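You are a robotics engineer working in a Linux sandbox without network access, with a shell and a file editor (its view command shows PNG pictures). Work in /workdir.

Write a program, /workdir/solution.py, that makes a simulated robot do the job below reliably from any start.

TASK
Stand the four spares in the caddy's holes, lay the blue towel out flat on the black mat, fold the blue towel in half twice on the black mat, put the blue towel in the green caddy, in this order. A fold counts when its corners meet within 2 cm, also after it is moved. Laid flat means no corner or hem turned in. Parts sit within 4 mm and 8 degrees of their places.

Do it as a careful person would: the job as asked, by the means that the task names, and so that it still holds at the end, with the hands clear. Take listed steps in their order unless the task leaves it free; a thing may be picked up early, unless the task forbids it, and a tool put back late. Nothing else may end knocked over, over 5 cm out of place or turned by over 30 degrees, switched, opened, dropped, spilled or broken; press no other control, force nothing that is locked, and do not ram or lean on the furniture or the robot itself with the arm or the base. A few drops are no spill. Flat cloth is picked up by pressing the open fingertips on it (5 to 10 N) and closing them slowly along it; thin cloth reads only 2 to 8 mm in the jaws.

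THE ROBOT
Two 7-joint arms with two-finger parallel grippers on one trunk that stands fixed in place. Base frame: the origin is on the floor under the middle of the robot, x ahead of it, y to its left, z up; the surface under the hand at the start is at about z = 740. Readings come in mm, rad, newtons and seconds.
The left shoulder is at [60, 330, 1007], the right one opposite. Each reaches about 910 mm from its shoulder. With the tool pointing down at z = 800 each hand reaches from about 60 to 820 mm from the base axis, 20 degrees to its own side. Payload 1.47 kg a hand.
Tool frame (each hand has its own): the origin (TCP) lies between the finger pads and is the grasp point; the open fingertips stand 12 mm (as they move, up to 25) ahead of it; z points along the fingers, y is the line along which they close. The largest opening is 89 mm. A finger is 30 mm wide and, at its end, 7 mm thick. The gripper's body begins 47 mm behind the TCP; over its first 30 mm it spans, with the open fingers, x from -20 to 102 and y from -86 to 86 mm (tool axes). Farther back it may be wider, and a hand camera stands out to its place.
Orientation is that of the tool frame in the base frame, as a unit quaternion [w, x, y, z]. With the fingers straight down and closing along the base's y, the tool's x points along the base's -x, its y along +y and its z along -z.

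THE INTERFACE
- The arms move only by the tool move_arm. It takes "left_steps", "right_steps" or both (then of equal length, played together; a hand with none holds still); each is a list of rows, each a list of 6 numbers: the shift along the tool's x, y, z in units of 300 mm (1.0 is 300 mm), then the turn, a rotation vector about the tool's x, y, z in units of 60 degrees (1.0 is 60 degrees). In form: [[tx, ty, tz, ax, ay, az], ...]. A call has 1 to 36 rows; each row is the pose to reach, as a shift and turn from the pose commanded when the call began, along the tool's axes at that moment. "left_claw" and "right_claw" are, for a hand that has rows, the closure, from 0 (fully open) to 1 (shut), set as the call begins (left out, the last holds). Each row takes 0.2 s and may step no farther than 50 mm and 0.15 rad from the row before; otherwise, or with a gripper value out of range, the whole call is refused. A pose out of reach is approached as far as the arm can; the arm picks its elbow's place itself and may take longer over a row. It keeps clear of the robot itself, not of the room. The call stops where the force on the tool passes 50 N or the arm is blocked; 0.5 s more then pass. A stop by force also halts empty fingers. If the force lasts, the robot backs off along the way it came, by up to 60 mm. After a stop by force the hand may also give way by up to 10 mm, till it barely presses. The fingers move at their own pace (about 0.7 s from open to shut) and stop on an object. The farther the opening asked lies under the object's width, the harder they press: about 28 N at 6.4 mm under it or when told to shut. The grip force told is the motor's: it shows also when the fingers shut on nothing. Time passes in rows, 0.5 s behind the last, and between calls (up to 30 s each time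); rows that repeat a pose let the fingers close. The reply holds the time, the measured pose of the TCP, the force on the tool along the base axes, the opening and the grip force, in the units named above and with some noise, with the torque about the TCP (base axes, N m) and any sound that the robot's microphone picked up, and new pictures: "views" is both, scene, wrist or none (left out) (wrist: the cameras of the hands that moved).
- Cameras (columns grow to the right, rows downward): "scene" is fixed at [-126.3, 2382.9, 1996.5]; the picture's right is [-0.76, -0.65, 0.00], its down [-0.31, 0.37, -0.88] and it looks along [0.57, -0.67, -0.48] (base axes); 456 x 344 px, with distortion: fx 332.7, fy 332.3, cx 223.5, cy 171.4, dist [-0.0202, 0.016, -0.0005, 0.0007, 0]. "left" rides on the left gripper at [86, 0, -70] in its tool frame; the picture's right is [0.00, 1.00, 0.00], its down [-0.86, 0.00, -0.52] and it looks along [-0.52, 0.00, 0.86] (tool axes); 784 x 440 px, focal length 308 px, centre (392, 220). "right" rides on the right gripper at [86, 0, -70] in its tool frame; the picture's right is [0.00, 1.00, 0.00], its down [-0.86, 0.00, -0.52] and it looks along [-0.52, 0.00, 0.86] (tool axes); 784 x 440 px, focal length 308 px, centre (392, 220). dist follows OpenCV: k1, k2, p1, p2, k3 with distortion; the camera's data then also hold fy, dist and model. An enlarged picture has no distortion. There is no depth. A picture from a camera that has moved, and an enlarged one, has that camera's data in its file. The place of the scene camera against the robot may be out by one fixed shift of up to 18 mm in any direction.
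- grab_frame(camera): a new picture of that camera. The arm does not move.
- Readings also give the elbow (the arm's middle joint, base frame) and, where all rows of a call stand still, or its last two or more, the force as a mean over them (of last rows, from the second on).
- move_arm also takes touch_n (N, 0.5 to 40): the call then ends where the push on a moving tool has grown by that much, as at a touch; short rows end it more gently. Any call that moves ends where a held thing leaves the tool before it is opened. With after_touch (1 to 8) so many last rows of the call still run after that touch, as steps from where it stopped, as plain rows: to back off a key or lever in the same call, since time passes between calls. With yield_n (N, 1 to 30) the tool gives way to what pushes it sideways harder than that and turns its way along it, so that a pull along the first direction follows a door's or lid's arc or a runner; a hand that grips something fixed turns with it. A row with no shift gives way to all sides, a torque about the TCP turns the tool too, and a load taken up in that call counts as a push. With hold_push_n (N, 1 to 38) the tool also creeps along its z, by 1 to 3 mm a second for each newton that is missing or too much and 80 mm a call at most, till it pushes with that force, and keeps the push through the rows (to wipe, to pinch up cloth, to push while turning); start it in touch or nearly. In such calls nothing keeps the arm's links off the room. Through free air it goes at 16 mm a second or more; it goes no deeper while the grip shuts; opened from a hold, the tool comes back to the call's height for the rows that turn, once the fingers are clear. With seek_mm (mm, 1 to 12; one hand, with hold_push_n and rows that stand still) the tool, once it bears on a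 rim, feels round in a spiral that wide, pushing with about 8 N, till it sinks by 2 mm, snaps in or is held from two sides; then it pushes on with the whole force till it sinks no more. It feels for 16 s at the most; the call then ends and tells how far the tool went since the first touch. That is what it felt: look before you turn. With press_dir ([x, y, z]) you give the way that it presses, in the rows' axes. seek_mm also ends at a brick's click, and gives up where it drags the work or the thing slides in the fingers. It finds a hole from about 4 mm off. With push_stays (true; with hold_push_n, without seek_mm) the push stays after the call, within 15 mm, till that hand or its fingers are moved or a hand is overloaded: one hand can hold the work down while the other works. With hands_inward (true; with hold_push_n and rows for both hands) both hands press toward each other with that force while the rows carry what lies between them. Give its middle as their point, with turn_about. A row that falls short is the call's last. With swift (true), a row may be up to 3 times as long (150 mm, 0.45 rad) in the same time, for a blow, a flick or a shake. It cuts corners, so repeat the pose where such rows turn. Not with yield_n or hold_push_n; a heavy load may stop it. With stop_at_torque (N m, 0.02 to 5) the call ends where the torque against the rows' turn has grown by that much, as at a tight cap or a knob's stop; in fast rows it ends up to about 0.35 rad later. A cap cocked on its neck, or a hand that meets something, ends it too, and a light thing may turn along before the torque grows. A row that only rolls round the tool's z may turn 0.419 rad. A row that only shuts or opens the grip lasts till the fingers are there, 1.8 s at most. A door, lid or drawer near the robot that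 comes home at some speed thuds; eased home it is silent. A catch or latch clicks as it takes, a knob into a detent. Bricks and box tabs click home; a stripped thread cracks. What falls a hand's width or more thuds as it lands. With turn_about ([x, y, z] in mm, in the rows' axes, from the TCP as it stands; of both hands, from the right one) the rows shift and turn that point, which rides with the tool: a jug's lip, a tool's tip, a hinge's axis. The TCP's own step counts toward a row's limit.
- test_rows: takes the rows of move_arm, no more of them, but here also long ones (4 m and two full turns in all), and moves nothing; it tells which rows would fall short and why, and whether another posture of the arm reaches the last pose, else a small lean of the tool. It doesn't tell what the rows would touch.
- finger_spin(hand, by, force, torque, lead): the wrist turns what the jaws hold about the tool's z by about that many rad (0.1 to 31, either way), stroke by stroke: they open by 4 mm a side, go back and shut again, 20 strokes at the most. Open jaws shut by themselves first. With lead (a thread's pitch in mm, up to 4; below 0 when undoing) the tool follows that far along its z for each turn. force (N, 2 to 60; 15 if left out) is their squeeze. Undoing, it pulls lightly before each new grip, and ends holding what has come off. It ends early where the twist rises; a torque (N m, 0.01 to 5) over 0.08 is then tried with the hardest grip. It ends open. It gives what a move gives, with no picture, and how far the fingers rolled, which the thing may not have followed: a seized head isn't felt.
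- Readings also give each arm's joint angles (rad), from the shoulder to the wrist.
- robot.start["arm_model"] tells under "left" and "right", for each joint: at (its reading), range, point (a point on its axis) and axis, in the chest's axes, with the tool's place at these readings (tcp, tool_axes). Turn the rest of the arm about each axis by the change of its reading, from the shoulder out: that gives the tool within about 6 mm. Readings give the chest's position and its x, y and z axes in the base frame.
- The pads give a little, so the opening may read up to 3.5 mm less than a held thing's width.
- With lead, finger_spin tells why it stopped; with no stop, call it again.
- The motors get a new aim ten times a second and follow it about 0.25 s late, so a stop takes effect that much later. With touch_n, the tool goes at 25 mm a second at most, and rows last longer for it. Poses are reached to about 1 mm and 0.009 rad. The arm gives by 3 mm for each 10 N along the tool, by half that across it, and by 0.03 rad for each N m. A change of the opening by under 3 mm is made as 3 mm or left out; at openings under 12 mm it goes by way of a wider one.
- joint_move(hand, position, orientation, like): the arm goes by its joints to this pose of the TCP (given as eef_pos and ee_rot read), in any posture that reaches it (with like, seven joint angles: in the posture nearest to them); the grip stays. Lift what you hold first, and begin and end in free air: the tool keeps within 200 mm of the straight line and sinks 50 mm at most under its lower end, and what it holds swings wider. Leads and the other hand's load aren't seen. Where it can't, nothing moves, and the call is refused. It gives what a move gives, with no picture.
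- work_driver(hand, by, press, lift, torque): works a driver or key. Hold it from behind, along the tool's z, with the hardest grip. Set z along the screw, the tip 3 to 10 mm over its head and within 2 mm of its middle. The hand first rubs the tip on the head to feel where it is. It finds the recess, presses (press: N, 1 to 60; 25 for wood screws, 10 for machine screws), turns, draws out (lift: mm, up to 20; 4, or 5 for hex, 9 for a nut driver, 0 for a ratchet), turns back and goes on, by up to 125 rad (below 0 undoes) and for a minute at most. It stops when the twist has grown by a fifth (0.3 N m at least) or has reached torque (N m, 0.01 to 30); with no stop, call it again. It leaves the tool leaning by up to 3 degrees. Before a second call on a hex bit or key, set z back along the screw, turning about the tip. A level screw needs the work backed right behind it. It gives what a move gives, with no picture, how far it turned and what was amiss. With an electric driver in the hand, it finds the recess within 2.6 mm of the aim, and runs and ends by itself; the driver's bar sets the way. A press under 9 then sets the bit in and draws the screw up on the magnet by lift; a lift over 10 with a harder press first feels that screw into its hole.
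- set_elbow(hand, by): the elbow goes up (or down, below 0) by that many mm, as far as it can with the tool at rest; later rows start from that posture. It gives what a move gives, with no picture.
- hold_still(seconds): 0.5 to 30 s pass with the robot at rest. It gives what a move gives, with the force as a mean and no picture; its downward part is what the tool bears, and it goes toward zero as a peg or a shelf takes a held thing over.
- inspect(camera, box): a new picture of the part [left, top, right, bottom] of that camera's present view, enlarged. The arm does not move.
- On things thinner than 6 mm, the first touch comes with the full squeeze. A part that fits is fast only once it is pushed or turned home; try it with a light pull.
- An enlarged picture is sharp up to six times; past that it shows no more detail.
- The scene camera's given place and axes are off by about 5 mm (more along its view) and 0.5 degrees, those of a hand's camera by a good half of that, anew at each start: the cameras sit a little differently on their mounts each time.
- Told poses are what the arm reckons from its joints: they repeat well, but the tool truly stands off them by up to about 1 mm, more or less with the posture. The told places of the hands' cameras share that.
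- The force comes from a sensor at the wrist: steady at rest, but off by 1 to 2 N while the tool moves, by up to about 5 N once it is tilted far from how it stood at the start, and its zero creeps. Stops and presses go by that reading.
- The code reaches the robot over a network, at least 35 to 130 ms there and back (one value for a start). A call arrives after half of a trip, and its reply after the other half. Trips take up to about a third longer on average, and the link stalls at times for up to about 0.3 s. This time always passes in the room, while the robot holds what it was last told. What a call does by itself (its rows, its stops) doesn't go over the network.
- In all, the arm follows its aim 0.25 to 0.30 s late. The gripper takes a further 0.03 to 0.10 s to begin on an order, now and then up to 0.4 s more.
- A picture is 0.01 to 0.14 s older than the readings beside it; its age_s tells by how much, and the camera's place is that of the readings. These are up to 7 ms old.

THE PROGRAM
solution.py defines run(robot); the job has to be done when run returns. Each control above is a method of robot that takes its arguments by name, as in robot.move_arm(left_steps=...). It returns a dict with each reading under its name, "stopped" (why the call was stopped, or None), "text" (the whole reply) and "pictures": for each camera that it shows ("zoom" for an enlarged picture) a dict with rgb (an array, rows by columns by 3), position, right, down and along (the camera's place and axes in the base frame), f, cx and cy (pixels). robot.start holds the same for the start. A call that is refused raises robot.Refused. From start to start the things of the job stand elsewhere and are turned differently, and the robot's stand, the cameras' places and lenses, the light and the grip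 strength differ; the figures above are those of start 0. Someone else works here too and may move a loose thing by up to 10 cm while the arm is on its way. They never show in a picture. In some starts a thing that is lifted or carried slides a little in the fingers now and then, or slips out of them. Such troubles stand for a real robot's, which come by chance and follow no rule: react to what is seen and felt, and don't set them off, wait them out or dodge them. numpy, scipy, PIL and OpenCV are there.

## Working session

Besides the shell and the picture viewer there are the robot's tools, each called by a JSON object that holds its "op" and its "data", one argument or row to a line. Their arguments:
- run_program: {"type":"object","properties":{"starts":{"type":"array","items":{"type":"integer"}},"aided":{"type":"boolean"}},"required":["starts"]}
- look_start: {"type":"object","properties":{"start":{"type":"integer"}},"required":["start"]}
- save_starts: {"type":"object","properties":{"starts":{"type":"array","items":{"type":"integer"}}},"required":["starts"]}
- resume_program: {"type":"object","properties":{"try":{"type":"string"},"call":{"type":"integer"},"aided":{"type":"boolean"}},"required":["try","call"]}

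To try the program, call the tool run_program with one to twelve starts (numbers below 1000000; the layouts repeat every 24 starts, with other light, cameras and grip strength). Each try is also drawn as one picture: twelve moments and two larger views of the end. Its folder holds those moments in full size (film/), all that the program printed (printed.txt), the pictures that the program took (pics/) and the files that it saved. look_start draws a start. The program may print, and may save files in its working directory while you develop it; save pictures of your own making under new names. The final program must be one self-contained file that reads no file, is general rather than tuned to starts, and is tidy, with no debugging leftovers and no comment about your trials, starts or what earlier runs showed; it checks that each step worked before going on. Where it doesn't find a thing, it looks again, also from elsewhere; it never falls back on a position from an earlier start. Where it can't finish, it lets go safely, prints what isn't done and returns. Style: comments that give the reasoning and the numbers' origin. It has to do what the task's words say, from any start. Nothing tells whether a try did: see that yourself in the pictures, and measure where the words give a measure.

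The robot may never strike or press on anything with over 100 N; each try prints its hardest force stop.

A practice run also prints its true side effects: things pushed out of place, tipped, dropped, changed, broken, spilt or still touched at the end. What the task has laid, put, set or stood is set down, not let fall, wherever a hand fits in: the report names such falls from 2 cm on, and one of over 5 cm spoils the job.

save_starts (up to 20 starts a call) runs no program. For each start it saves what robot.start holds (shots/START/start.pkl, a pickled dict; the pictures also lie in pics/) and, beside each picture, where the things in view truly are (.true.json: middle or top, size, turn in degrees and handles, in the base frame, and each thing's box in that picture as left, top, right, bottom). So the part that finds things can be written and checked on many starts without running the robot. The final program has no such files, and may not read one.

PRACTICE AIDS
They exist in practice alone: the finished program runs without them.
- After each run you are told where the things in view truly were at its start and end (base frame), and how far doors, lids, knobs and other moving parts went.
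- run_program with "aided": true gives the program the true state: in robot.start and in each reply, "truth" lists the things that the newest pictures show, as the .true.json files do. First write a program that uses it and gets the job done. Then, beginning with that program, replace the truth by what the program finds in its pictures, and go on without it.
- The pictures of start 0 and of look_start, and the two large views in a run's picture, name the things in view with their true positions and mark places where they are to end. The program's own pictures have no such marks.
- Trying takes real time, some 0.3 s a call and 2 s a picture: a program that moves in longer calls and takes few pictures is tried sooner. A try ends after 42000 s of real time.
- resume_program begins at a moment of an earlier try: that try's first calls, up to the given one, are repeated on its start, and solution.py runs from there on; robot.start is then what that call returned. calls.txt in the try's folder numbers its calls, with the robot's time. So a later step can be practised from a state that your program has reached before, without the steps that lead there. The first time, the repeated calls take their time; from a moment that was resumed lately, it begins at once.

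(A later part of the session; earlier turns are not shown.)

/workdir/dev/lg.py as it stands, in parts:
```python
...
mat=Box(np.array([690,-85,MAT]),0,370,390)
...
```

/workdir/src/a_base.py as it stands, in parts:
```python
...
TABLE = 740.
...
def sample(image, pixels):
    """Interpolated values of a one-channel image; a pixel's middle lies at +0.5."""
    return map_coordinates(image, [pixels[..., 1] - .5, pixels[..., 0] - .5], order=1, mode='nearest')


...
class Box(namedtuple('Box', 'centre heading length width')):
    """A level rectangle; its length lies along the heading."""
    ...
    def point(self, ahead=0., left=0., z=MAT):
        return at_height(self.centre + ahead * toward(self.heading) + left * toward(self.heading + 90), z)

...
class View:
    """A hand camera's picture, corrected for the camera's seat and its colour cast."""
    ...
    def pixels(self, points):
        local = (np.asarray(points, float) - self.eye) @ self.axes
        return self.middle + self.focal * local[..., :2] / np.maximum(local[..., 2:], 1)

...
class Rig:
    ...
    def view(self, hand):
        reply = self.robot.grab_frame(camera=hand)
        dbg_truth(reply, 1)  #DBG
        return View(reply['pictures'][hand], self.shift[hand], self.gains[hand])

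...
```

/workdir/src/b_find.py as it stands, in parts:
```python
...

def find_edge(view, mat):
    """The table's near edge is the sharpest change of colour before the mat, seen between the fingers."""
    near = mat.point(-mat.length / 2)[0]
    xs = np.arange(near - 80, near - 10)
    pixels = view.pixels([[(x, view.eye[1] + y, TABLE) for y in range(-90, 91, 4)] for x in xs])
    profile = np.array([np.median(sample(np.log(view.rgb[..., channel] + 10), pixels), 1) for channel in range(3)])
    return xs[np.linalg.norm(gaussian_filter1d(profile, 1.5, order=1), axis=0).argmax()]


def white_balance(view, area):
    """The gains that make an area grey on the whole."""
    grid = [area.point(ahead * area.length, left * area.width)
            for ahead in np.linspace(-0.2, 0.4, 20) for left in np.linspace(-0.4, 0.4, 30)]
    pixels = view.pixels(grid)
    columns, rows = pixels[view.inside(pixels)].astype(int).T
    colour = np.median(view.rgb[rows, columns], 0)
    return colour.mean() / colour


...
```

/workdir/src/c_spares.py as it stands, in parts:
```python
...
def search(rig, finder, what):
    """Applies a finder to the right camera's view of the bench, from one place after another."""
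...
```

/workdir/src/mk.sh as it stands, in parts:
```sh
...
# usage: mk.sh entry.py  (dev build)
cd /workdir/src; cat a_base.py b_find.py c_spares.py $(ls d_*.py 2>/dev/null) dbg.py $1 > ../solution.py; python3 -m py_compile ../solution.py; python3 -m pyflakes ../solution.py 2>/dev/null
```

```bash
cd /workdir/src; cat d_4fold.py dbg.py t6.py e2.py e6.py; cat ../dev/n.sh
```

```text
# ---------------------------------------------------------------------------------- folding

# The second fold needs a grip on both layers, and a pinch takes only the upper one. So the first
# fold is laid with its near side just over the table's edge, where it can be taken by its faces.
OVERHANG = 28


def look_closely(rig, point, layers):
    """The rectangle round the folded towel, heading away from the robot."""
    stand_by(rig, 'left')
    for offset in ELSEWHERE / 2:
        rig.posture('right', looking(at_height(point, MAT + 300) - [40, 0, 0] + offset))
        rig.grip('right', WIDE)
        shape = find_towel(rig.view('right'), around(point, 420), MAT + 2.5 * layers)
        if shape is not None:
            box = Box.around(shape.outline)
            keep(shape.view, 'close'); towel(); note('box', box, shape.area * LENGTH * WIDTH / box.length / box.width * 100); gaps('fold%d' % (layers // 2))  #DBG
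            return box
    raise Setback('the towel is not to be seen')


def check_fold(box, length, width):
    """Layers that have shifted make the outline larger. Well folded, it reads about 7 mm over size."""
    if not (-8 < box.length - length < 20 and -8 < box.width - width < 20):
        raise Setback(f'the fold came out {box.length:.0f} by {box.width:.0f} mm')


def fold_once(rig, bench, shape):
    """Pinches up the towel's short middle line, so that its halves hang side by side, and lays them down."""
    corners = sorted((corner.point for corner in shape.corners), key=lambda point: point[0])
    near, far = np.mean(corners[:2], 0), np.mean(corners[2:], 0)
    way = unit(far - near)
    # One hand works behind the other; with these leans the arms' middles stay 150 mm apart.
    # A leaning finger touches with its near edge, so the two spots are not equally far in.
    leans = {'right': 15, 'left': 28}
    spots = {'right': far - 25 * way, 'left': near + 8 * way}
    pinch(rig, {hand: (spots[hand], tool(heading_of(way), leans[hand])) for hand in leans})
    xs = {hand: bench.edge - OVERHANG + 0.98 * (rig.position(hand) - near) @ way for hand in HANDS}
    hems = bench.mat.centre[1] + LENGTH / 4

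    def routes(*stages):
        return {hand: [(np.array([xs[hand], hems - right, MAT + height]), turn([1, 0, 0], tilt) @ tool(0, leans[hand]))
                       for right, height, tilt in stages] for hand in HANDS}

    rig.rise(HANDS, 175)
    rig.move(routes((-60, 230, 0)), rest=4)
    # The hems touch the mat at a height of 190 mm. The hands keep moving on from before that,
    # so that both hems trail and neither is rolled under.
    rig.move(routes((-45, 196, 0), (-5, 176, 0)), step=10)
    towel('trailing')  #DBG
    rig.move(routes((85, 90, 8), (LENGTH / 2 - 5, 38, 15)), step=20)
    check_cloth(rig, HANDS)
    release(rig, HANDS)
    half = look_closely(rig, np.array([bench.edge + 100, hems - LENGTH / 4]), 2)
    check_fold(half, WIDTH, LENGTH / 2)
    return half


def by_faces(hand, tip, pitch, opening=0.):
    """The pose with the lower fingertip at `tip`, the fingers pointing ahead and `pitch` below level.

    The cameras are outward. The wrist gets straight at a pitch of 57 degrees; with cos 57 = 0.55 of
    the arm's bearing as its slant, the hand is then in the arm's plane and the forearm need not turn over.
    """
    slant = 0.55 * bearing(hand, (540, tip[1]))
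    axes = turn([0, 1, 0], pitch) @ turn(UP, slant) @ tool(0, 90, -90 * SIDE[hand])
    return np.array(tip, float) - axes @ [0, -SIDE[hand] * opening / 2, finger_length(opening)], axes


def bending_up(hand, y):
    """Two poses between which the wrist goes from bent down to bent up within the arm's plane."""
    return [outstretched(hand, (x, y, MAT + height), lean, -90 * SIDE[hand]) for x, height, lean in ((500, 230, 15), (460, 130, 55))]


LEVEL = 29                               # any nearer to level, the forearm meets the trunk


def take_near_side(rig, edge, ys):
    """Scoops up the side that droops over the table's edge at {hand: y} and grips it."""
    def routes(hands, *stages):
        return {hand: [by_faces(hand, (edge - back, ys[hand], TABLE + 2 + up), LEVEL, opening) for back, up, opening in stages]
                for hand in hands}

    for hand in ('right', 'left'):
        rig.posture(hand, bending_up(hand, ys[hand])[0])
    rig.move({hand: bending_up(hand, ys[hand]) + route for hand, route in routes(HANDS, (50, 40, 75)).items()}, 75)
    hands = HANDS
    for gap in (8, 11, 5):
        rig.move(routes(hands, (50, -42, 75)), 75)
        # Drawing back as it rises, a finger straightens the cloth rather than rucking it.
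        rig.move(routes(hands, (gap, -42, 75), (gap, -28, 75), (gap + 7, 0, 75)), step=5, touch_n=4)
        note('scooped', gap, rig.stopped)  #DBG
        if not rig.stopped:
            for opening in (50, 25, 0):
                rig.move(routes(hands, (gap + 7, 0, opening)), opening, rest=2)
            note('held', [rig.opening(hand) for hand in HANDS], why(rig), rig.reply['right_elbow']); towel()  #DBG
            hands = [hand for hand in hands if not EMPTY < rig.opening(hand) < 6]     # a crumpled corner reads 10 mm
            if not hands:
                return
            rig.move(routes(hands, (gap + 7, 0, 25)), 25, rest=2)
        rig.move(routes(hands, (55, -10, 25)), step=15)
    raise Setback('the side at the edge could not be gripped')


# The way of the fingertips in the second fold: the part of the way across, the height and the hands'
# pitch. The arc is flattened to 90 mm from 107, to leave the other half in peace.
TURN_OVER = ((0.02, 25, 35), (0.12, 58, 45), (0.3, 82, 58), (0.5, 90, 70), (0.7, 80, 80), (0.88, 52, 88), (1, 16, 94))
FLAP = 28                                # how far the hems fall on beyond the fingertips when they are let go


def fold_again(rig, bench, half):
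    """Turns the near half over on to the far half by its two corners."""
    across = {hand: SIDE[hand] * (LENGTH / 4 - 16) for hand in HANDS}
    starts = {hand: np.array([bench.edge - 10, half.point(-100, across[hand])[1], TABLE + 2]) for hand in HANDS}
    ends = {hand: half.point(half.length / 2 - 3 - FLAP, across[hand], TABLE + 2) for hand in HANDS}
    try:
        take_near_side(rig, bench.edge, {hand: starts[hand][1] for hand in HANDS})
        rig.move({hand: [by_faces(hand, starts[hand] + part * (ends[hand] - starts[hand]) + up * UP, pitch)
                         for part, up, pitch in TURN_OVER] for hand in HANDS}, step=15, rest=1)
        towel('landed')  #DBG
        check_cloth(rig, HANDS)
    except Setback:
        rig.grip(HANDS, 14)
        rig.move({hand: [(rig.position(hand) - 25 * rig.axes(hand)[:, 2], None), *bending_up(hand, starts[hand][1])[::-1]]
                  for hand in HANDS})
        raise
    # Going on ahead, the near fingers stroke the hems down.
    rig.grip(HANDS, 20)
    rig.move({hand: [by_faces(hand, ends[hand] + [ahead, 0, up], pitch) for ahead, up, pitch in ((25, 22, 85), (25, 100, 70))]
              for hand in HANDS}, step=15)
    pile = look_closely(rig, half.point(WIDTH / 4), 4)
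    check_fold(pile, WIDTH / 2, LENGTH / 2)
    return pile


def compartment_of(caddy):
    """The caddy's floor, from its near wall to its block."""
    return Box(caddy.box.point(-27), caddy.box.heading, caddy.box.length - 64, caddy.box.width - 8)


def carry(rig, pile, floor):
    """Takes the folded towel by its closed side and lays it in the caddy, the open side first."""
    inward = toward(pile.heading)
    scrape(rig, pile.point(-pile.length / 2), inward)
    if rig.opening('right') < 4.5:                    # all four layers, doubled, read 7 mm
        raise Setback('the hand has only a part of the folded towel')
    axes = tool(floor.heading)

    def route(*stages):
        return {'right': [(floor.point(ahead, left, CADDY_FLOOR + finger_length(0) + height), axes)
                          for ahead, left, height in stages]}

    # Hanging free, the layers would spread. So the open side trails all the way: round a bend on the mat,
    # in which the corners are on the outside, and then over the caddy's rim.
    pivot = at_height(rig.position('right'), MAT + finger_length(0) + 20) + 45 * toward(pile.heading - 90)
    rig.move({'right': [(pivot + 45 * toward(pile.heading + 90 + angle), tool(pile.heading - 90 + angle))
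                        for angle in range(0, 91, 15)]}, step=12)
    towel('turned'); keep(rig.view('right'), 'over')  #DBG
    rim = floor.width / 2
    rig.move(route((-15, rim + 85, 20), (-10, rim + 50, 42)), step=10)
    towel('before'); keep(rig.view('right'), 'over')  #DBG
    rig.move(route((-5, rim - 15, 42)), step=10)
    towel('on rim'); keep(rig.view('right'), 'over')  #DBG
    rig.move(route((0, rim - 50, 28), (5, -2, 14)), step=10)
    towel('laid'); keep(rig.view('right'), 'over3')  #DBG
    check_cloth(rig, ['right'])
    rig.move(route((5, -14, 14)), 50, rest=3)
    rig.rise('right', 70)


def look_into(rig, floor):
    """The towel's shape in the caddy, or None."""
    rig.posture('right', looking(floor.point(-40, 0, MAT + 300)))
    rig.grip('right', WIDE)
    shape = find_towel(rig.view('right'), floor._replace(width=floor.width + 60), CADDY_FLOOR + 10)
    if shape: keep(shape.view, 'in'); towel(); note('box', Box.around(shape.outline, 90)); gaps('in')  #DBG
    return shape


def fetch_back(rig, floor):
    """Takes the towel out of the caddy again, if it is there; returns where it was let go."""
    shape = look_into(rig, floor)
    if shape is None:
        return None
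    spots = [floor.point(ahead, left) for ahead in range(-60, 41, 10) for left in range(-30, 31, 10)]
    pinch(rig, {'right': (max(spots, key=shape.depth), tool(floor.heading + 90))})
    rig.move({'right': (at_height(rig.position('right'), MAT + 360), None)})
    return lay_in_row(rig, 'right')


def stow_towel(rig, bench, steps):
    """Spreads, folds and stows the towel; whatever goes wrong after the spreading, it starts afresh."""
    held, floor = None, None
    for _ in range(DBG.get('tries', 6)):
        try:
            held = floor and fetch_back(rig, floor) or held
        except Setback as setback:
            recover(rig, bench, setback)
            continue
        steps.clear()
        shape = spread(rig, bench, held)
        try:
            steps.append('laid flat')
            pile = fold_again(rig, bench, fold_once(rig, bench, shape))
            steps.append('folded')
            floor = compartment_of(search(rig, find_caddy, 'the caddy'))
            note('floor', floor)  #DBG
            carry(rig, pile, floor)
            shape = look_into(rig, floor)
            if shape is None or not floor.holds(shape.outline, 5).all():
                raise Setback('the towel is not wholly in the caddy')
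            check_fold(Box.around(shape.outline, floor.heading + 90), WIDTH / 2, LENGTH / 2)
            steps.append('put in the caddy')
            return
        except Setback as setback:
            held = recover(rig, bench, setback)
    raise Setback('the towel would not stay folded')


# ---- development hooks
import time, pickle
np.set_printoptions(precision=1, suppress=True, linewidth=200)
TRUTH = {}; DBG = dict(n=0, calls=0, elbow=0, t0=time.time(), verbose=False, rig=None, log=[])
def dbg_truth(reply, count=0):
    DBG['calls'] += count
    for t in reply.get('truth', None) or []:
        TRUTH[t['name'] + ('T' if 'top' in t else '')] = t
def dbg_call(rig, control):
    DBG['rig'] = rig; DBG['calls'] += 1; dbg_truth(rig.reply)
    e = rig.reply['right_elbow'][1]
    if e < -385 and e < DBG['elbow'] - 3: DBG['elbow'] = e; note('ELBOW', e, rig.position('right'))
    if DBG['verbose']: note(control, *[(rig.position(h), rig.opening(h), np.round(rig.reply[h + '_joint angles'], 1).tolist()) for h in HANDS], str(rig.stopped)[:60])
def say(*a):
    print('%.0f' % (DBG['rig'].reply['clock'] if DBG['rig'] else 0), *[round(float(x), 1) if isinstance(x, (float, np.floating)) else x for x in a])
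def note(*a):
    with open('notes.txt', 'a') as f: print('%.0f #%d' % (DBG['rig'].reply['clock'] if DBG['rig'] else 0, DBG['calls']), *[round(float(x), 1) if isinstance(x, (float, np.floating)) else x for x in a], file=f)
def corners():
    t = TRUTH.get('blue towel'); return t and np.array(t['own_corners'])
def towel(tag=''):
    c = corners()
    if c is not None: note('TOWEL', tag, c.astype(int).tolist(), int(TRUTH['blue towel']['top_z']))
def keep(view, name='', marks=(), lines=(), true=True):
    o = np.ascontiguousarray(view.rgb.clip(0, 255).astype(np.uint8)[:, :, ::-1])
    for p in marks: cv2.circle(o, tuple(map(int, view.pixels(p))), 4, (0, 255, 255), 1)
    for l in lines: cv2.polylines(o, [view.pixels(l).astype(np.int32)], True, (0, 255, 0), 1)
    if true and corners() is not None:
        for i, p in enumerate(corners()):
            q = tuple(map(int, np.clip(view.pixels(p), -99, 999))); cv2.circle(o, q, 2, (0, 0, 255), 1); cv2.putText(o, str(i), (q[0] + 4, q[1]), 0, 0.45, (0, 0, 255))
    DBG['n'] += 1; cv2.putText(o, '%d %s t=%.0f' % (DBG['n'], name, DBG['rig'].reply['clock'] if DBG['rig'] else 0), (10, 22), 0, 0.7, (0, 255, 0), 2)
    cv2.imwrite('top%03d.png' % DBG['n'], o)
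    DBG['log'].append((name, view.eye, view.axes, view.rgb.clip(0, 255).astype(np.uint8), dict(TRUTH), (view.focal, view.middle)))
def scene(name='', at=(590, -20, 950.), size=330):
    robot = DBG['rig'].robot
    if 'sview' not in DBG:
        p = robot.start.get('pictures', {}).get('scene')
        if p is None: p = robot.grab_frame(camera='scene')['pictures']['scene']; DBG['calls'] += 1
        DBG['sview'] = View(p)
    v = DBG['sview']; u = v.pixels(at); k = v.focal * size / distance(at, v.eye)
    r = robot.inspect(camera='scene', box=[int(u[0] - k * 1.3), int(u[1] - k), int(min(456, u[0] + k * 1.3)), int(u[1] + k)]); dbg_truth(r, 1); keep(View(r['pictures']['zoom']), name); towel(name)
def dbg_end():
    pickle.dump(DBG['log'], open('log.pkl', 'wb')); say('real', time.time() - DBG['t0'])
ARM={'left': {'at': [0.47717, -0.08604, 0.0384, 2.06123, 0.00349, 1.16658, -2.62759], 'range': [[-3.05433, 3.05433], [-2.02458, 2.05949], [-3.05433, 3.05433], [-0.05236, 3.15905], [-3.05433, 3.05433], [-1.65806, 3.10669], [-3.05433, 3.05433]], 'point': [[60.0, 330.0, 0.0], [60.0, 330.0, 0.0], [37.6, 341.6, 291.9], [83.2, 315.8, 296.4], [383.8, 145.7, 232.9], [383.8, 145.7, 232.9], [449.9, 108.4, 135.8]], 'axis': [[0.0, 0.0, -1.0], [0.4592, 0.8883, 0.0], [0.0763, -0.0394, -0.9963], [0.4928, 0.8701, 0.0033], [-0.8005, 0.4519, 0.3936], [0.4916, 0.8708, 0.0], [0.0002, -0.0002, 1.0]], 'slides': [False, False, False, False, False, False, False], 'tcp': [449.9, 108.4, -14.0], 'tool_axes': [[-1.0, 0.0, 0.0002], [0.0, 1.0, 0.0002], [-0.0002, 0.0002, -1.0]]}, 'right': {'at': [-1.53135, -0.50702, 1.34809, 1.95913, 0.51103, 1.33884, 2.79846], 'range': [[-3.05433, 3.05433], [-2.02458, 2.05949], [-3.05433, 3.05433], [-0.05236, 3.15905], [-3.05433, 3.05433], [-1.65806, 3.10669], [-3.05433, 3.05433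]], 'point': [[60.0, -330.0, 0.0], [60.0, -330.0, 0.0], [54.4, -187.8, 256.1], [105.9, -195.9, 261.8], [447.2, -277.6, 248.2], [447.2, -277.6, 248.2], [518.7, -302.8, 151.1]], 'axis': [[0.0, 0.0, 1.0], [0.9992, 0.0395, 0.0], [-0.0192, 0.4852, 0.8742], [0.1871, 0.8606, -0.4736], [0.9163, -0.3267, -0.2318], [0.3364, 0.9417, 0.0024], [-0.001, 0.003, -1.0]], 'slides': [False, False, False, False, False, False, False], 'tcp': [518.5, -302.4, 1.3], 'tool_axes': [[-1.0, -0.0001, 0.001], [-0.0001, 1.0, 0.003], [-0.001, 0.003, -1.0]]}, 'chest': [0.1, -0.1, 1007.1]}
def dbg_start(robot):
    robot.start.setdefault('arm_model', ARM); robot.start.setdefault('chest position', ARM['chest']); dbg_truth(robot.start)

def resumed(robot, setup=None):
    rig = Rig(robot); DBG['rig'] = rig
    if setup:
        note('SETUP', repr(setup))
        rig.shift = {h: np.array(v) for h, v in setup['shift'].items()}; rig.gains = {h: np.array(v) for h, v in setup['gains'].items()}
        return rig, Bench(Box(np.array(setup['mat'][0]), *setup['mat'][1:]), 480.)
    rig.reply = robot.hold_still(seconds=0.5); rig.grip(HANDS, WIDE); DBG['calls'] += 3
    robot.start['pictures'] = {h: robot.grab_frame(camera=h)['pictures'][h] for h in HANDS}
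    return rig, set_up(rig)
LAYOUTS={0: [450, 108, 993], 1: [438, 150, 1000], 2: [380, 98, 1082], 3: [454, 89, 1003], 4: [451, 103, 1027], 5: [446, 125, 1059], 6: [432, 165, 1026], 7: [434, 160, 1036], 8: [382, 90, 1074], 9: [366, 138, 1079], 10: [382, 84, 1070], 11: [492, 89, 1039], 12: [376, 108, 1070], 13: [372, 124, 1080], 14: [446, 123, 1058], 15: [440, 145, 1003], 16: [383, 84, 1084], 17: [445, 127, 1018], 18: [451, 103, 1027], 19: [452, 99, 1052], 20: [442, 136, 1036], 21: [448, 115, 980], 22: [384, 78, 1083], 23: [438, 149, 1040]}
def layout(robot): return min(LAYOUTS, key=lambda k: distance(LAYOUTS[k], robot.start['left_eef_pos']))

def resumed_any(robot):
    """SETUPS: {clock: (name, setup)}"""
    name, setup = SETUPS[min(SETUPS, key=lambda c: abs(c - robot.start['clock']))]
    DBG['name'] = name; return resumed(robot, setup)

def show_grips(shape, grips):
    p = 'top%03d.png' % DBG['n']; o = cv2.imread(p); P = lambda q: tuple(map(int, shape.view.pixels(q)))
    for h, (q, R) in grips.items():
        q = at_height(q, CLOTH)
        for sg in (1, -1): cv2.line(o, P(q + sg * 24 * R[:, 1] + 15 * R[:, 0]), P(q + sg * 24 * R[:, 1] - 15 * R[:, 0]), (255, 0, 255), 2)
    cv2.imwrite(p, o)

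def zoom(rig, hand, name, box=(232, 100, 552, 340)):
    r = rig.robot.inspect(camera=hand, box=list(box)); dbg_truth(r, 1); keep(View(r['pictures']['zoom'], rig.shift[hand], rig.gains[hand]), name); towel(name)
def gaps(tag):
    c = corners()
    if c is None: return
    pairs = ((0, 3), (1, 2)) if tag == 'fold1' else list(combinations(range(4), 2))
    g = max(distance(c[a], c[b]) for a, b in pairs); h = max(distance(c[a, :2], c[b, :2]) for a, b in pairs)
    note('GAP', tag, g, h, (c - c.mean(0)).astype(int).tolist()); DBG.setdefault('gaps', []).append('%s %d/%d' % (tag, g, h))
def why(rig):
    odd = [l for l in rig.reply['text'].split(chr(10)) if not l.startswith(('clock', 'left_', 'right_', 'chest', 'left joints', 'right joints', 'truth'))]
    return [(rig.position(h), rig.joints(h).round(1).tolist()) for h in HANDS], odd
def run(robot):
    rig = Rig(robot); steps = []
    try:
        bench = set_up(rig); note('edge', bench.edge)
        left = stand_spares(rig, bench.mat)
        note('SPARES DONE', left)
        if left: say('left', left)
        stow_towel(rig, bench, steps)
    except Setback as e: say('SETBACK', e)
    finally: say(DBG.get('areas'), DBG.get('gaps'), steps[-1:]); dbg_end()
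def run(robot):
    rig, bench = resumed_any(robot); steps = []; DBG['tries'] = 1
    try: stow_towel(rig, bench, steps)
    except Setback as e: say('SETBACK', e)
    finally: say(DBG.get('areas'), DBG.get('gaps'), steps[-1:]); dbg_end()
def run(robot):
    rig, bench = resumed_any(robot); steps = []
    try:
        pile = look_closely(rig, np.array([640., -85]), 4)
        floor = compartment_of(search(rig, find_caddy, 'the caddy'))
        carry(rig, pile, floor); look_into(rig, floor)
    except Setback as e: say('SETBACK', e)
    finally: say(DBG.get('gaps')); dbg_end()
#!/bin/bash
# n.sh RUN cols width : notes + pictures
cd /workdir/dev; rm -f /tmp/a.png; cat ../runs/$1*/notes.txt | tail -n +3 | grep -v "^[a-z]\| level " | sed -e 's/Box(centre=array(//; s/heading=//; s/length=//; s/width=//; s/\(\.[0-9]\)[0-9]*/\1/g' | cut -c1-160; python3 tc.py $1 . ${2:-4} ${3:-440} "1:"
```

```bash
cd /workdir; ls runs | tail -30; ls runs/071_start4 | head -30; ls runs/071_start4/pics | head; head -5 runs/071_start4/notes.txt; ls shots | head -40; ls dev; du -sh runs; df -h . | tail -1
```

```text
069_start18
070_start18
071_start0
071_start1
071_start15
071_start17
071_start2
071_start20
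071_start21
071_start23
071_start3
071_start4
071_start5
071_start6
072_start2
073_start2
074_start2
075_start2
076_start2
077_start2
078_start2
079_start2
080_start2
081_start2
082_start2
083_start2
084_start2
085_start2
086_start2
087_start2
calls.txt
film
film.png
log.pkl
notes.txt
pics
printed.txt
solution.py
top001.png
top002.png
top003.png
top004.png
top005.png
top006.png
top007.png
top008.png
top009.png
top010.png
top011.png
top012.png
top013.png
top014.png
top015.png
top016.png
top017.png
top018.png
top019.png
top020.png
top021.png
top022.png
000_left.json
000_left.png
000_right.json
000_right.png
000_scene.json
000_scene.png
004_left.json
004_left.png
005_right.json
005_right.png
4 #1 ELBOW -424.0 [ 390.7 -248.5 1066. ]
12 #7 SETUP {'mat': [[690.5, -88.2, 743.0], -0.4, 368.8, 388.1], 'shift': {'left': [4.41, -0.94, 3.38], 'right': [-1.87, -1.86, 3.72]}, 'gains': {'left': [1.031000018119812, 0.9940000176429749, 0.9769999980926514], 'right': [1.0329999923706055, 0.9940000176429749, 0.9750000238418579]}}
12 #8 edge 436.1
40 #26 first touch tube spanner [ -0.2   0.1 -28. ] 21.8
44 #30 seated tube spanner (array([ -0.1,  -0.9, -29. ]), False, 0.0)
0
1
10
11
12
13
14
15
16
17
18
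19
2
20
21
22
23
3
4
5
6
7
8
9
both.sh
c1.py
c2.py
c3.py
c4.py
crop.py
cz.py
e1.py
e10.py
e11.py
e12.py
e13.py
e14.py
e15.py
e16.py
e17.py
e18.py
e19.py
e2.py
e20.py
e21.py
e22.py
e23.py
e24.py
e25.py
e26.py
e27.py
e28.py
e29.py
e3.py
e30.py
e31.py
e32.py
e33.py
e4.py
e5.py
e6.py
e7.py
e8.py
e9.py
fm.py
k1.py
k10.py
k11.py
k12.py
k13.py
k2.py
k3.py
k4.py
k5.py
k6.py
k7.py
k8.py
k9.py
lg.py
lib0.py
lib1.py
lib2.py
m1.py
m2.py
m3.py
m4.py
mk.sh
mock.py
n.sh
old_d1_air.py
old_d2_air.py
old_d2_pleat.py
old_d4_pageturn.py
pin.py
pol.py
sh.py
sim.py
tc.py
te.py
tp.py
tv.py
viz.py
2.7G	runs
/dev/vda        252G  4.3G   77G   6% /
```

```bash
cd /workdir; cat dev/te.py; cat dev/lg.py; head -12 runs/071_start4/calls.txt; ls runs/071_start4/pics | head -14; cd dev; cat > /tmp/m.py <<'E'
import cv2,glob,numpy as np
ims=[]
for s in (4,5,15,2):
    f=sorted(glob.glob(f'/workdir/runs/071_start{s}/pics/*_right.png'))
    print(f[:5])
    ims.append(cv2.imread(f[3]))
cv2.imwrite('/tmp/a.png',np.vstack([np.hstack(ims[:2]),np.hstack(ims[2:])]))
E
python3 /tmp/m.py
```

```text
import sys,glob,pickle; sys.path.insert(0,'/workdir')
from solution import *
def mk(l):
    n,eye,ax,rgb,T,fm=l
    return View(dict(right=ax[:,0],down=ax[:,1],along=ax[:,2],position=eye,f=fm[0],cx=fm[1][0],cy=fm[1][1],rgb=rgb))
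if __name__=='__main__':
  for d in sorted(glob.glob('/workdir/runs/062*')):
    L=[l for l in pickle.load(open(d+'/log.pkl','rb')) if l[0]=='towel']
    if not L: continue
    v=mk(L[0])
    xs=np.arange(450,512,3.); ys=np.r_[np.arange(-160,60,4.)]
    P=np.array([[[x,y,740] for y in ys] for x in xs])
    g=sample(v.grey,v.pixels(P))
    print(d[-7:],np.median(g,1).astype(int).tolist())
import pickle,glob,numpy as np,cv2
for f in ('a_base','b_find','c_spares','d_1see','d_2handle','d_3spread','dbg'): exec(open('/workdir/src/%s.py'%f).read())
note=keep=towel=scene=lambda *a,**k:None
mat=Box(np.array([690,-85,MAT]),0,370,390)
def views(pat,name='towel'):
    for d in sorted(d for p in pat.split(',') for d in glob.glob(f'/workdir/runs/{p}*')):
        try: L=pickle.load(open(d+'/log.pkl','rb'))
        except Exception: continue
        for i,l in enumerate(L):
            n,eye,A,rgb,tr=l[:5]
            if n==name:
                f,c=l[5] if len(l)>5 else (308,(392,220))
                yield d[-11:].split('/')[-1].replace('_start','.')+'/%d'%(i+1),View(dict(right=A[:,0],down=A[:,1],along=A[:,2],position=eye,f=f,cx=c[0],cy=c[1],rgb=rgb)),tr
AREA=mat._replace(centre=mat.point(0, 90), length=mat.length + 160, width=mat.width + 270)
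def sheet(ims,cols):
    ims=list(ims)
    while len(ims)%cols: ims.append(ims[0]*0)
    cv2.imwrite('/tmp/a.png',np.vstack([np.hstack(ims[i:i+cols]) for i in range(0,len(ims),cols)]))
1 4.3 s joint_move
2 8.7 s joint_move
3 8.8 s grab_frame
4 9.0 s grab_frame
5 11.2 s move_arm
6 12.3 s move_arm
7 12.5 s grab_frame
8 12.7 s grab_frame
9 13.8 s move_arm
10 14.0 s grab_frame
11 16.7 s move_arm
12 16.8 s grab_frame
000_left.json
000_left.png
000_right.json
000_right.png
000_scene.json
000_scene.png
004_left.json
004_left.png
005_right.json
005_right.png
008_right.json
008_right.png
009_right.json
009_right.png
['/workdir/runs/071_start4/pics/000_right.png', '/workdir/runs/071_start4/pics/005_right.png', '/workdir/runs/071_start4/pics/008_right.png', '/workdir/runs/071_start4/pics/009_right.png', '/workdir/runs/071_start4/pics/012_right.png']
['/workdir/runs/071_start5/pics/000_right.png', '/workdir/runs/071_start5/pics/005_right.png', '/workdir/runs/071_start5/pics/008_right.png', '/workdir/runs/071_start5/pics/009_right.png', '/workdir/runs/071_start5/pics/011_right.png']
['/workdir/runs/071_start15/pics/000_right.png', '/workdir/runs/071_start15/pics/005_right.png', '/workdir/runs/071_start15/pics/008_right.png', '/workdir/runs/071_start15/pics/009_right.png', '/workdir/runs/071_start15/pics/012_right.png']
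['/workdir/runs/071_start2/pics/000_right.png', '/workdir/runs/071_start2/pics/005_right.png', '/workdir/runs/071_start2/pics/008_right.png', '/workdir/runs/071_start2/pics/009_right.png', '/workdir/runs/071_start2/pics/012_right.png']
```

View /tmp/a.png

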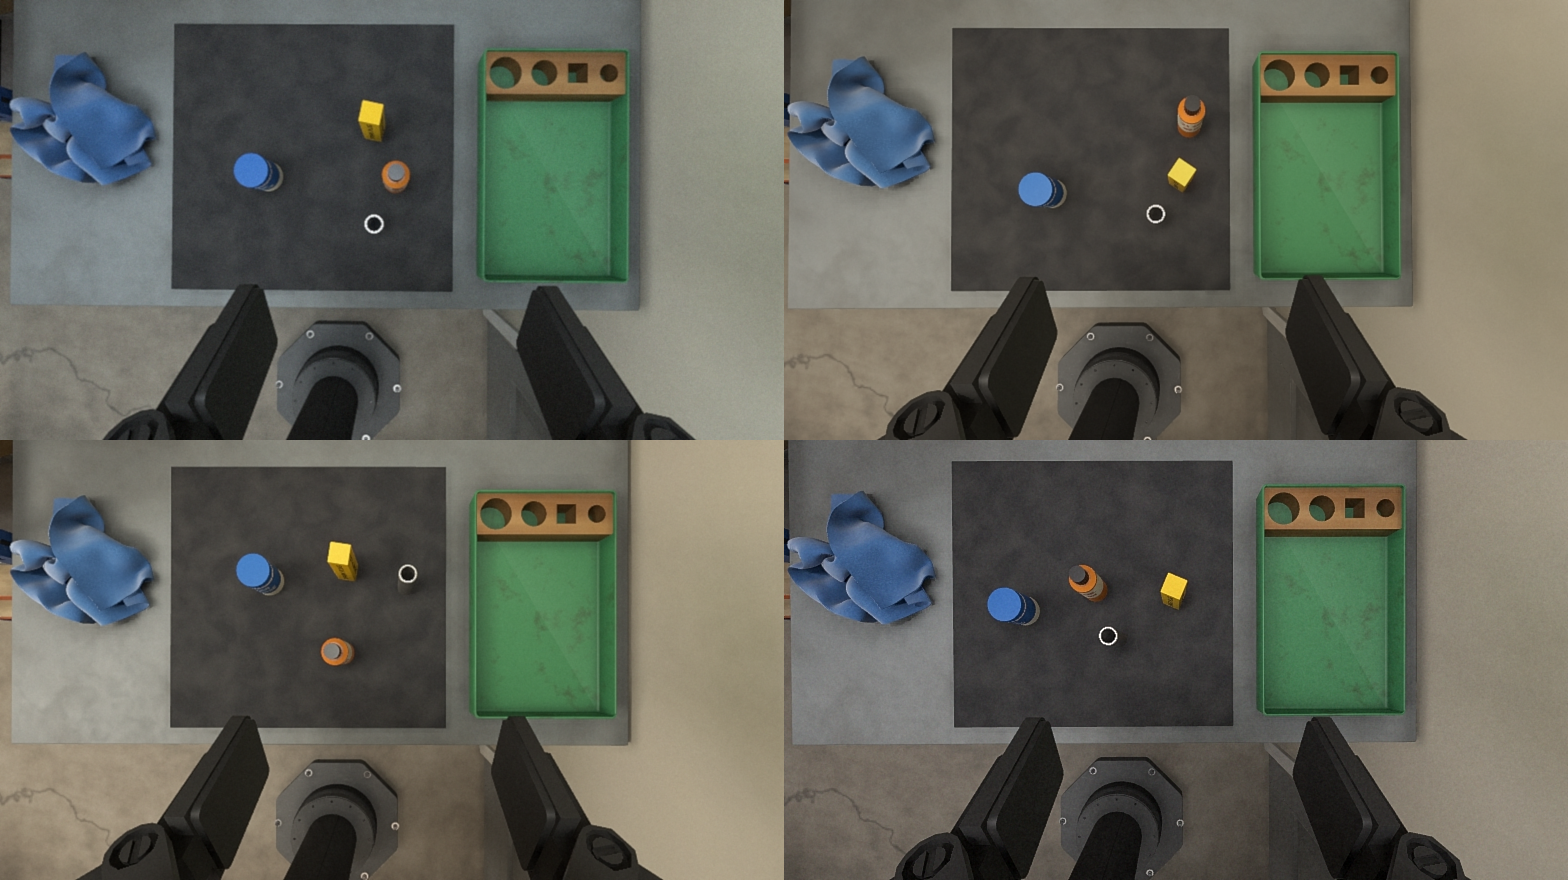

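```bash
cd /workdir/src; python3 - <<'E'
s=open('b_find.py').read()
a=s.index('def find_edge'); b=s.index('def white_balance')
s=s[:a]+'''def find_edge(view, mat):
    """The table's near edge is the change of colour before the mat that runs along the mat's whole width."""
    points = np.array([[mat.point(-mat.length / 2 - before, left, TABLE) for left in np.arange(-0.5, 0.5, 0.01) * mat.width]
                       for before in range(10, 80)])
    colours = np.array([sample(np.log(view.rgb[..., channel] + 10), view.pixels(points)) for channel in range(3)])
    change = np.median(gaussian_filter1d(colours, 1.5, axis=1, order=1), 2)
    return points[np.linalg.norm(change, axis=0).argmax(), :, 0].mean()


'''+s[b:]
open('b_find.py','w').write(s)
E
cd ../dev; cat > k14.py <<'E'
from lg import *
import json,re
from PIL import Image
def load(f,shift,gains):
    j=json.load(open(f[:-3]+'json')); 
    j['rgb']=np.array(Image.open(f).convert('RGB'))
    return View(j,np.array(shift),np.array(gains))
if __name__=='__main__':
  for d in sorted(glob.glob('/workdir/runs/0[3-7]*')):
    try: S=eval(re.search(r'SETUP (.*)',open(d+'/notes.txt').read()).group(1))
    except Exception: continue
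    fs=sorted(glob.glob(d+'/pics/*_right.png'))
    if len(fs)<4: continue
    v=load(fs[3],S['shift']['right'],S['gains']['right'])
    if abs(v.eye[1]+200)>15 or abs(v.eye[2]-1173)>15: continue
    m=Box(np.array(S['mat'][0]),*S['mat'][1:])
    points = np.array([[m.point(-m.length / 2 - before, left, TABLE) for left in np.arange(-0.5, 0.5, 0.01) * m.width] for before in range(10, 80)])
    colours = np.array([sample(np.log(v.rgb[..., channel] + 10), v.pixels(points)) for channel in range(3)])
    ch=np.linalg.norm(np.median(gaussian_filter1d(colours, 1.5, axis=1, order=1), 2),axis=0); i=ch.argmax()
    print(d[-11:],'%.1f'%find_edge(v,m),'%.1f'%m.point(-m.length/2)[0],'%.3f %.3f'%(ch[i],ch[np.abs(np.arange(70)-i)>5].max()), end=' | ')
E
python3 k14.py
```

```text
/071_start0 481.0 504.0 0.089 0.009 | /071_start1 482.0 506.0 0.053 0.009 | 071_start15 481.0 504.0 0.034 0.010 | 071_start17 480.0 504.0 0.058 0.009 | /071_start2 482.0 506.0 0.084 0.009 | 071_start20 481.0 506.0 0.067 0.006 | 071_start21 482.3 505.3 0.085 0.008 | 071_start23 481.0 504.0 0.075 0.007 | /071_start3 479.5 503.5 0.113 0.005 | /071_start4 481.1 506.1 0.056 0.008 | /071_start5 478.0 504.0 0.056 0.007 | /071_start6 478.0 502.0 0.082 0.007 | 
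```

```bash
cd /workdir/runs; for s in 0 1 2 3 4 5 6 15 17 20 21 23; do echo "== $s"; sed -n '1,/SPARES DONE/p' 071_start$s/notes.txt | grep -v "SETUP\|edge\|ELBOW" | cut -c1-210 | head -24; done
```

```text
== 0
37 #26 first touch tube spanner [  0.5  -0.1 -28.5] 21.6
40 #30 seated tube spanner (array([  0.1,  -0.4, -29. ]), False, 0.0)
63 #44 first touch grease pot [ -0.1   0.  -28.2] 40.8
67 #48 seated grease pot (array([  0.1,  -1. , -29. ]), False, 0.1977381971492249)
86 #62 first touch plug carton [ 0.6 -0.2 -2.1] 23.7
92 #63 seek [  1.    1.6 -28.3]  it sank and bears again, or is held from two sides; the commanded pos
96 #67 seated plug carton (array([ -0.3,   0.9, -29. ]), False, 0.29295992234807505)
108 #76 swing 30 -302.0 [ 615.3 -108.2  908.9] [ 732.3 -391.6  869.1]
118 #82 first touch oil phial [ -0.6   0.  -28.3] 31.2
121 #86 seated oil phial (array([ -0.6,  -1.1, -29. ]), False, 0.4525367527873479)
121 #86 SPARES DONE []
== 1
39 #26 first touch tube spanner [  0.4  -0.2 -27.9] 21.6
42 #30 seated tube spanner (array([ -0.9,  -0. , -29. ]), False, 0.0)
65 #44 first touch grease pot [ -0.   -0.2 -27.9] 40.3
69 #48 seated grease pot (array([  0.1,   0.3, -29. ]), False, 0.41927707074649795)
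89 #62 first touch plug carton [  0.3   0.1 -28.1] 24.1
93 #66 seated plug carton (array([  0.2,  -0.9, -29. ]), False, 0.3533898066967153)
115 #80 first touch oil phial [  0.7  -0.5 -28.2] 31.6
119 #84 seated oil phial (array([  0.5,  -0.3, -29. ]), False, 0.6410691396109631)
119 #84 SPARES DONE []
== 2
40 #26 first touch tube spanner [  0.5  -0.6 -28. ] 21.2
44 #30 seated tube spanner (array([  0.4,  -1. , -29. ]), False, 0.0)
68 #44 first touch grease pot [  0.3   0.2 -27.7] 40.4
73 #48 seated grease pot (array([  0.4,  -0.6, -29. ]), False, 0.31257507018447495)
85 #57 swing 60 -312.0 [ 677.1 -196.   911.9] [ 734.2 -434.   872.8]
95 #64 first touch plug carton [ 0.8  0.  -2.3] 24.0
112 #65 seek [ -3.   -1.  -12.7] 
121 #69 SETBACK the plug carton did not go into its hole
148 #89 first touch plug carton [ 0.3 -0.  -2.4] 24.0
165 #90 seek [ -4.3  -1.1 -11.9] 
174 #94 SETBACK the plug carton did not go into its hole
202 #114 first touch plug carton [ -0.4   0.2 -28.1] 24.0
206 #118 seated plug carton (array([ -0.6,  -0.2, -29. ]), False, 0.2420873424886755)
229 #132 first touch oil phial [  0.6   0.1 -28.2] 32.0
232 #136 seated oil phial (array([  0.2,  -1. , -29. ]), False, 5.321114027947397)
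232 #136 SPARES DONE []
== 3
30 #21 SETBACK a move was stopped (stopped in row 3 (right hand): the held thing left the tool; the commanded pose is now the measured one)
59 #41 first touch tube spanner [ 1.6 -0.5 -2. ] 21.2
67 #42 seek [ -0.6   3.1 -28.8]  it sank and bears again, or is held from two sides; the commanded pos
71 #46 seated tube spanner (array([ -0.4,   1.6, -29. ]), False, 0.0)
85 #55 SETBACK a move was stopped (stopped in row 3 (right hand): the held thing left the tool; the commanded pose is now the measured one)
115 #75 first touch grease pot [  0.9   0.1 -28. ] 40.5
120 #79 seated grease pot (array([  0.3,  -2.1, -29. ]), False, 0.548252336973025)
132 #88 swing 60 -307.9 [ 736.7 -154.2  912.7] [ 732.2 -434.9  872. ]
142 #95 first touch plug carton [ 0.8 -0.2 -2. ] 23.7
151 #96 seek [  1.9   1.9 -28.7]  it sank and bears again, or is held from two sides; the commanded pos
155 #100 seated plug carton (array([  0.3,   0.8, -29. ]), False, 0.31420292213329515)
176 #114 first touch oil phial [  0.6   0.1 -28.1] 31.5
180 #118 seated oil phial (array([ -0.3,  -1.4, -29. ]), False, 5.031921409564378)
180 #118 SPARES DONE []
== 4
40 #26 first touch tube spanner [ -0.2   0.1 -28. ] 21.8
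44 #30 seated tube spanner (array([ -0.1,  -0.9, -29. ]), False, 0.0)
67 #44 first touch grease pot [  0.2   0.4 -28.2] 40.6
71 #48 seated grease pot (array([  0.4,  -1.1, -29. ]), False, 0.6281623238199645)
84 #57 swing 60 -302.0 [ 719.2 -172.6  912.7] [ 733.5 -435.8  872.7]
96 #64 first touch plug carton [ -0.3   0.5 -28.1] 24.2
101 #68 seated plug carton (array([ -0.4,  -0.9, -29. ]), False, 0.3738343533722375)
124 #82 first touch oil phial [ -0.1  -0.4 -28. ] 32.0
128 #86 seated oil phial (array([ -0.5,  -1.9, -29. ]), False, 4.688823633035164)
128 #86 SPARES DONE []
== 5
27 #21 SETBACK a move was stopped (stopped in row 3 (right hand): the held thing left the tool; the commanded pose is now the measured one)
55 #41 first touch tube spanner [  0.4  -0.9 -28. ] 21.2
59 #45 seated tube spanner (array([  0.1,  -0.9, -29. ]), False, 0.0)
85 #59 first touch grease pot [ -0.1  -0.1 -28. ] 40.9
89 #63 seated grease pot (array([ -0.2,  -0.3, -29. ]), False, 0.1978946346332322)
100 #72 swing 60 -302.9 [ 652.  -207.2  911.9] [ 733.3 -432.7  872.7]
111 #79 first touch plug carton [ -0.   -0.7 -28.2] 23.6
114 #83 seated plug carton (array([ -0.1,  -0.8, -29. ]), False, 0.2828767184444373)
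139 #97 first touch oil phial [  0.3   0.6 -28.6] 31.1
142 #101 seated oil phial (array([ -0. ,  -0.5, -29. ]), False, 0.4887478440296367)
142 #101 SPARES DONE []
== 6
39 #26 first touch tube spanner [  0.5  -0.1 -28.3] 22.1
42 #30 seated tube spanner (array([  0.4,  -0.3, -29. ]), False, 0.0)
65 #44 first touch grease pot [ -0.    0.1 -28.2] 40.5
69 #48 seated grease pot (array([  0.3,  -1.3, -29. ]), False, 0.17946915423257523)
87 #62 first touch plug carton [ 0.7 -0.4 -2.5] 23.9
104 #63 seek [  3.6   1.2 -33.6]  it sank and bears again, or is held from two sides; the commanded pos
108 #67 seated plug carton (array([ -0.7,   0.5, -29. ]), False, 0.2854599462389008)
128 #81 first touch oil phial [ 0.1 -0.3 -4.1] 31.5
131 #82 seek [  1.2   0.4 -28. ]  it sank and bears again, or is held from two sides; the commanded pos
135 #86 seated oil phial (array([  0.5,   0. , -29. ]), False, 0.35393030683094795)
135 #86 SPARES DONE []
== 15
38 #26 first touch tube spanner [  0.3  -0.1 -28.4] 21.8
41 #30 seated tube spanner (array([ -0.3,   0.2, -29. ]), False, 0.0)
64 #44 first touch grease pot [  0.4  -0.6 -28.1] 40.3
68 #48 seated grease pot (array([  0.3,  -1.8, -29. ]), False, 0.49245178358554437)
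80 #57 swing 60 -292.0 [ 719.7 -141.3  914. ] [ 734.4 -434.7  873.2]
90 #64 first touch plug carton [ 0.3  0.  -2.2] 24.1
109 #65 seek [ -0.   -0.8 -32. ] 
113 #69 seated plug carton (array([ -1.8,  -0.3, -29. ]), False, 0.3840199963008245)
134 #83 first touch oil phial [ 0.6 -0.3 -9.6] 31.8
152 #84 seek [  1.2  -0.1 -29. ] 
156 #88 seated oil phial (array([ -1.4,  -1.7, -29. ]), False, 0.6980236995745063)
156 #88 SPARES DONE []
== 17
42 #26 first touch tube spanner [  0.5   0.1 -28. ] 22.1
46 #30 seated tube spanner (array([  0.5,   0.4, -29. ]), False, 0.0)
46 #30 swing 30 -287.0 [ 748.8 -457.5  886.3] [ 562.3 -200.  1068.7]
70 #45 first touch grease pot [ -0.4   0.2 -27.9] 40.3
74 #49 seated grease pot (array([ -0.4,  -0.2, -29. ]), False, 0.38637397888345587)
96 #63 first touch plug carton [  0.2   0.2 -28.3] 24.0
99 #67 seated plug carton (array([  0. ,  -0.1, -29. ]), False, 0.30077561332597796)
99 #67 swing 30 -285.0 [ 746.3 -433.9  885.6] [ 562.3 -200.  1068.7]
123 #82 first touch oil phial [  0.2  -0.  -28.1] 32.0
127 #86 seated oil phial (array([  0.1,  -0.6, -29. ]), False, 4.755585451580445)
127 #86 SPARES DONE []
== 20
37 #26 first touch tube spanner [ -0.4   0.1 -28.2] 22.1
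41 #30 seated tube spanner (array([ -0.7,   0.2, -29. ]), False, 0.0)
63 #44 first touch grease pot [  0.5   0.5 -28.1] 40.3
67 #48 seated grease pot (array([  0.5,   0.4, -29. ]), False, 0.5899291994517335)
80 #57 SETBACK a move was stopped (stopped in row 3 (right hand): the held thing left the tool; the commanded pose is now the measured one)
108 #77 first touch oil phial [ -0.1   0.1 -28.2] 31.7
111 #81 seated oil phial (array([  0.2,  -0.4, -29. ]), False, 0.5587496069150023)
117 #85 SETBACK the plug carton no longer stands where it stood
132 #99 swing 30 -264.0 [ 754.9 -206.6  877.5] [ 796.7 -244.7  878. ]
139 #103 not between plug carton Place(foot=array([ 801.3, -241.1,  743. ]), heading=np.float64(38.06369964948661), lying=False, misfit=6.9820267560193425) Place(foot=array([ 810.5, -229.8,  743. ]), heading=np
139 #103 SETBACK the plug carton is not between the fingers
153 #113 SETBACK the plug carton no longer stands where it stood
168 #127 swing 90 -306.2 [ 754.  -208.7  877.6] [ 796.5 -244.6  878. ]
178 #133 not between plug carton Place(foot=array([ 801. , -240.7,  743. ]), heading=np.float64(41.74945738491133), lying=False, misfit=6.786591106560585) Place(foot=array([ 812.2, -251.1,  755. ]), heading=np.
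178 #133 SETBACK the plug carton is not between the fingers
191 #143 SETBACK the plug carton no longer stands where it stood
206 #157 swing 60 -280.1 [ 756.3 -205.7  877.4] [ 796.5 -244.6  878. ]
214 #162 not between plug carton Place(foot=array([ 801.2, -241. ,  743. ]), heading=np.float64(37.17859062634322), lying=False, misfit=6.044843967266705) Place(foot=array([ 809.9, -229.7,  743. ]), heading=np.
214 #162 SETBACK the plug carton is not between the fingers
230 #176 swing 60 -282.1 [ 756.  -207.2  877.8] [ 765.6 -221.8  878. ]
239 #181 not between plug carton Place(foot=array([ 770.2, -218.1,  743. ]), heading=np.float64(38.2740458825297), lying=False, misfit=6.415796065894011) Place(foot=array([ 749.7, -206.2,  755. ]), heading=np.f
239 #181 SETBACK the plug carton is not between the fingers
259 #198 not between plug carton Place(foot=array([ 800.5, -241. ,  743. ]), heading=np.float64(51.023583766213584), lying=False, misfit=6.715756764582328) Place(foot=array([ 752.6, -203.1,  755. ]), heading=np
259 #198 SETBACK the plug carton is not between the fingers
== 21
38 #26 first touch tube spanner [  0.1   0.2 -28.3] 22.1
41 #30 seated tube spanner (array([ -0.2,   0.3, -29. ]), False, 0.0)
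53 #37 not between grease pot Place(foot=array([595.3, -21. , 743. ]), heading=np.float64(49.88404212626027), lying=False, misfit=1.9291247304863008) Place(foot=array([571.3, -59.6, 763.5]), heading=np.float64(
53 #37 SETBACK the grease pot is not between the fingers
71 #50 not between grease pot Place(foot=array([595., -20., 743.]), heading=np.float64(1.9760030537860063), lying=False, misfit=3.3815919673563797) Place(foot=array([582.3, -65.6, 763.5]), heading=np.float64(85
71 #50 SETBACK the grease pot is not between the fingers
101 #70 first touch grease pot [ -0.3  -0.1 -27.6] 40.8
105 #74 seated grease pot (array([  0.8,  -2.1, -29. ]), False, 1.954498357447701)
116 #83 swing 30 -312.9 [ 632.4 -206.7  912.6] [ 734.9 -433.5  873.6]
126 #89 first touch plug carton [ -0.    0.8 -28. ] 23.9
130 #93 seated plug carton (array([  0.5,   0.7, -29. ]), False, 0.3960853467391624)
151 #107 first touch oil phial [  0.4   0.2 -28. ] 32.0
154 #111 seated oil phial (array([  0.2,  -0.6, -29. ]), False, 0.5224531396742503)
154 #111 SPARES DONE []
== 23
38 #26 first touch tube spanner [  0.8   0.1 -28.1] 22.1
42 #30 seated tube spanner (array([ -0. ,   0.3, -29. ]), False, 0.0)
42 #30 swing 30 -287.1 [ 749.5 -457.9  886.9] [ 562.3 -200.  1068.7]
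63 #45 first touch grease pot [ 0.3 -0.5 -3.6] 40.3
82 #46 seek [ -0.7   0.4 -26.3] 
86 #50 seated grease pot (array([ -2.2,   0. , -29. ]), False, 0.2995308582922238)
86 #50 swing 30 -249.0 [ 745.3 -342.4  886.4] [ 562.3 -200.  1068.7]
89 #53 swing 60 -200.9 [ 562.  -199.9 1068.8] [ 659.  -235.   878.2]
98 #60 not between plug carton Place(foot=array([ 679.7, -191.1,  743. ]), heading=np.float64(-21.125360966091627), lying=False, misfit=0.9536974411703851) Place(foot=array([ 674.6, -192.9,  743. ]), heading=np
98 #60 SETBACK the plug carton is not between the fingers
127 #80 first touch plug carton [ -0.1   0.1 -28. ] 23.7
130 #84 seated plug carton (array([ -0. ,  -0.7, -29. ]), False, 0.2874000868063678)
151 #98 first touch oil phial [ -0.1  -0.2 -28. ] 32.0
154 #102 seated oil phial (array([ -0.1,  -0.6, -29. ]), False, 0.6071151589732133)
154 #102 SPARES DONE []
```

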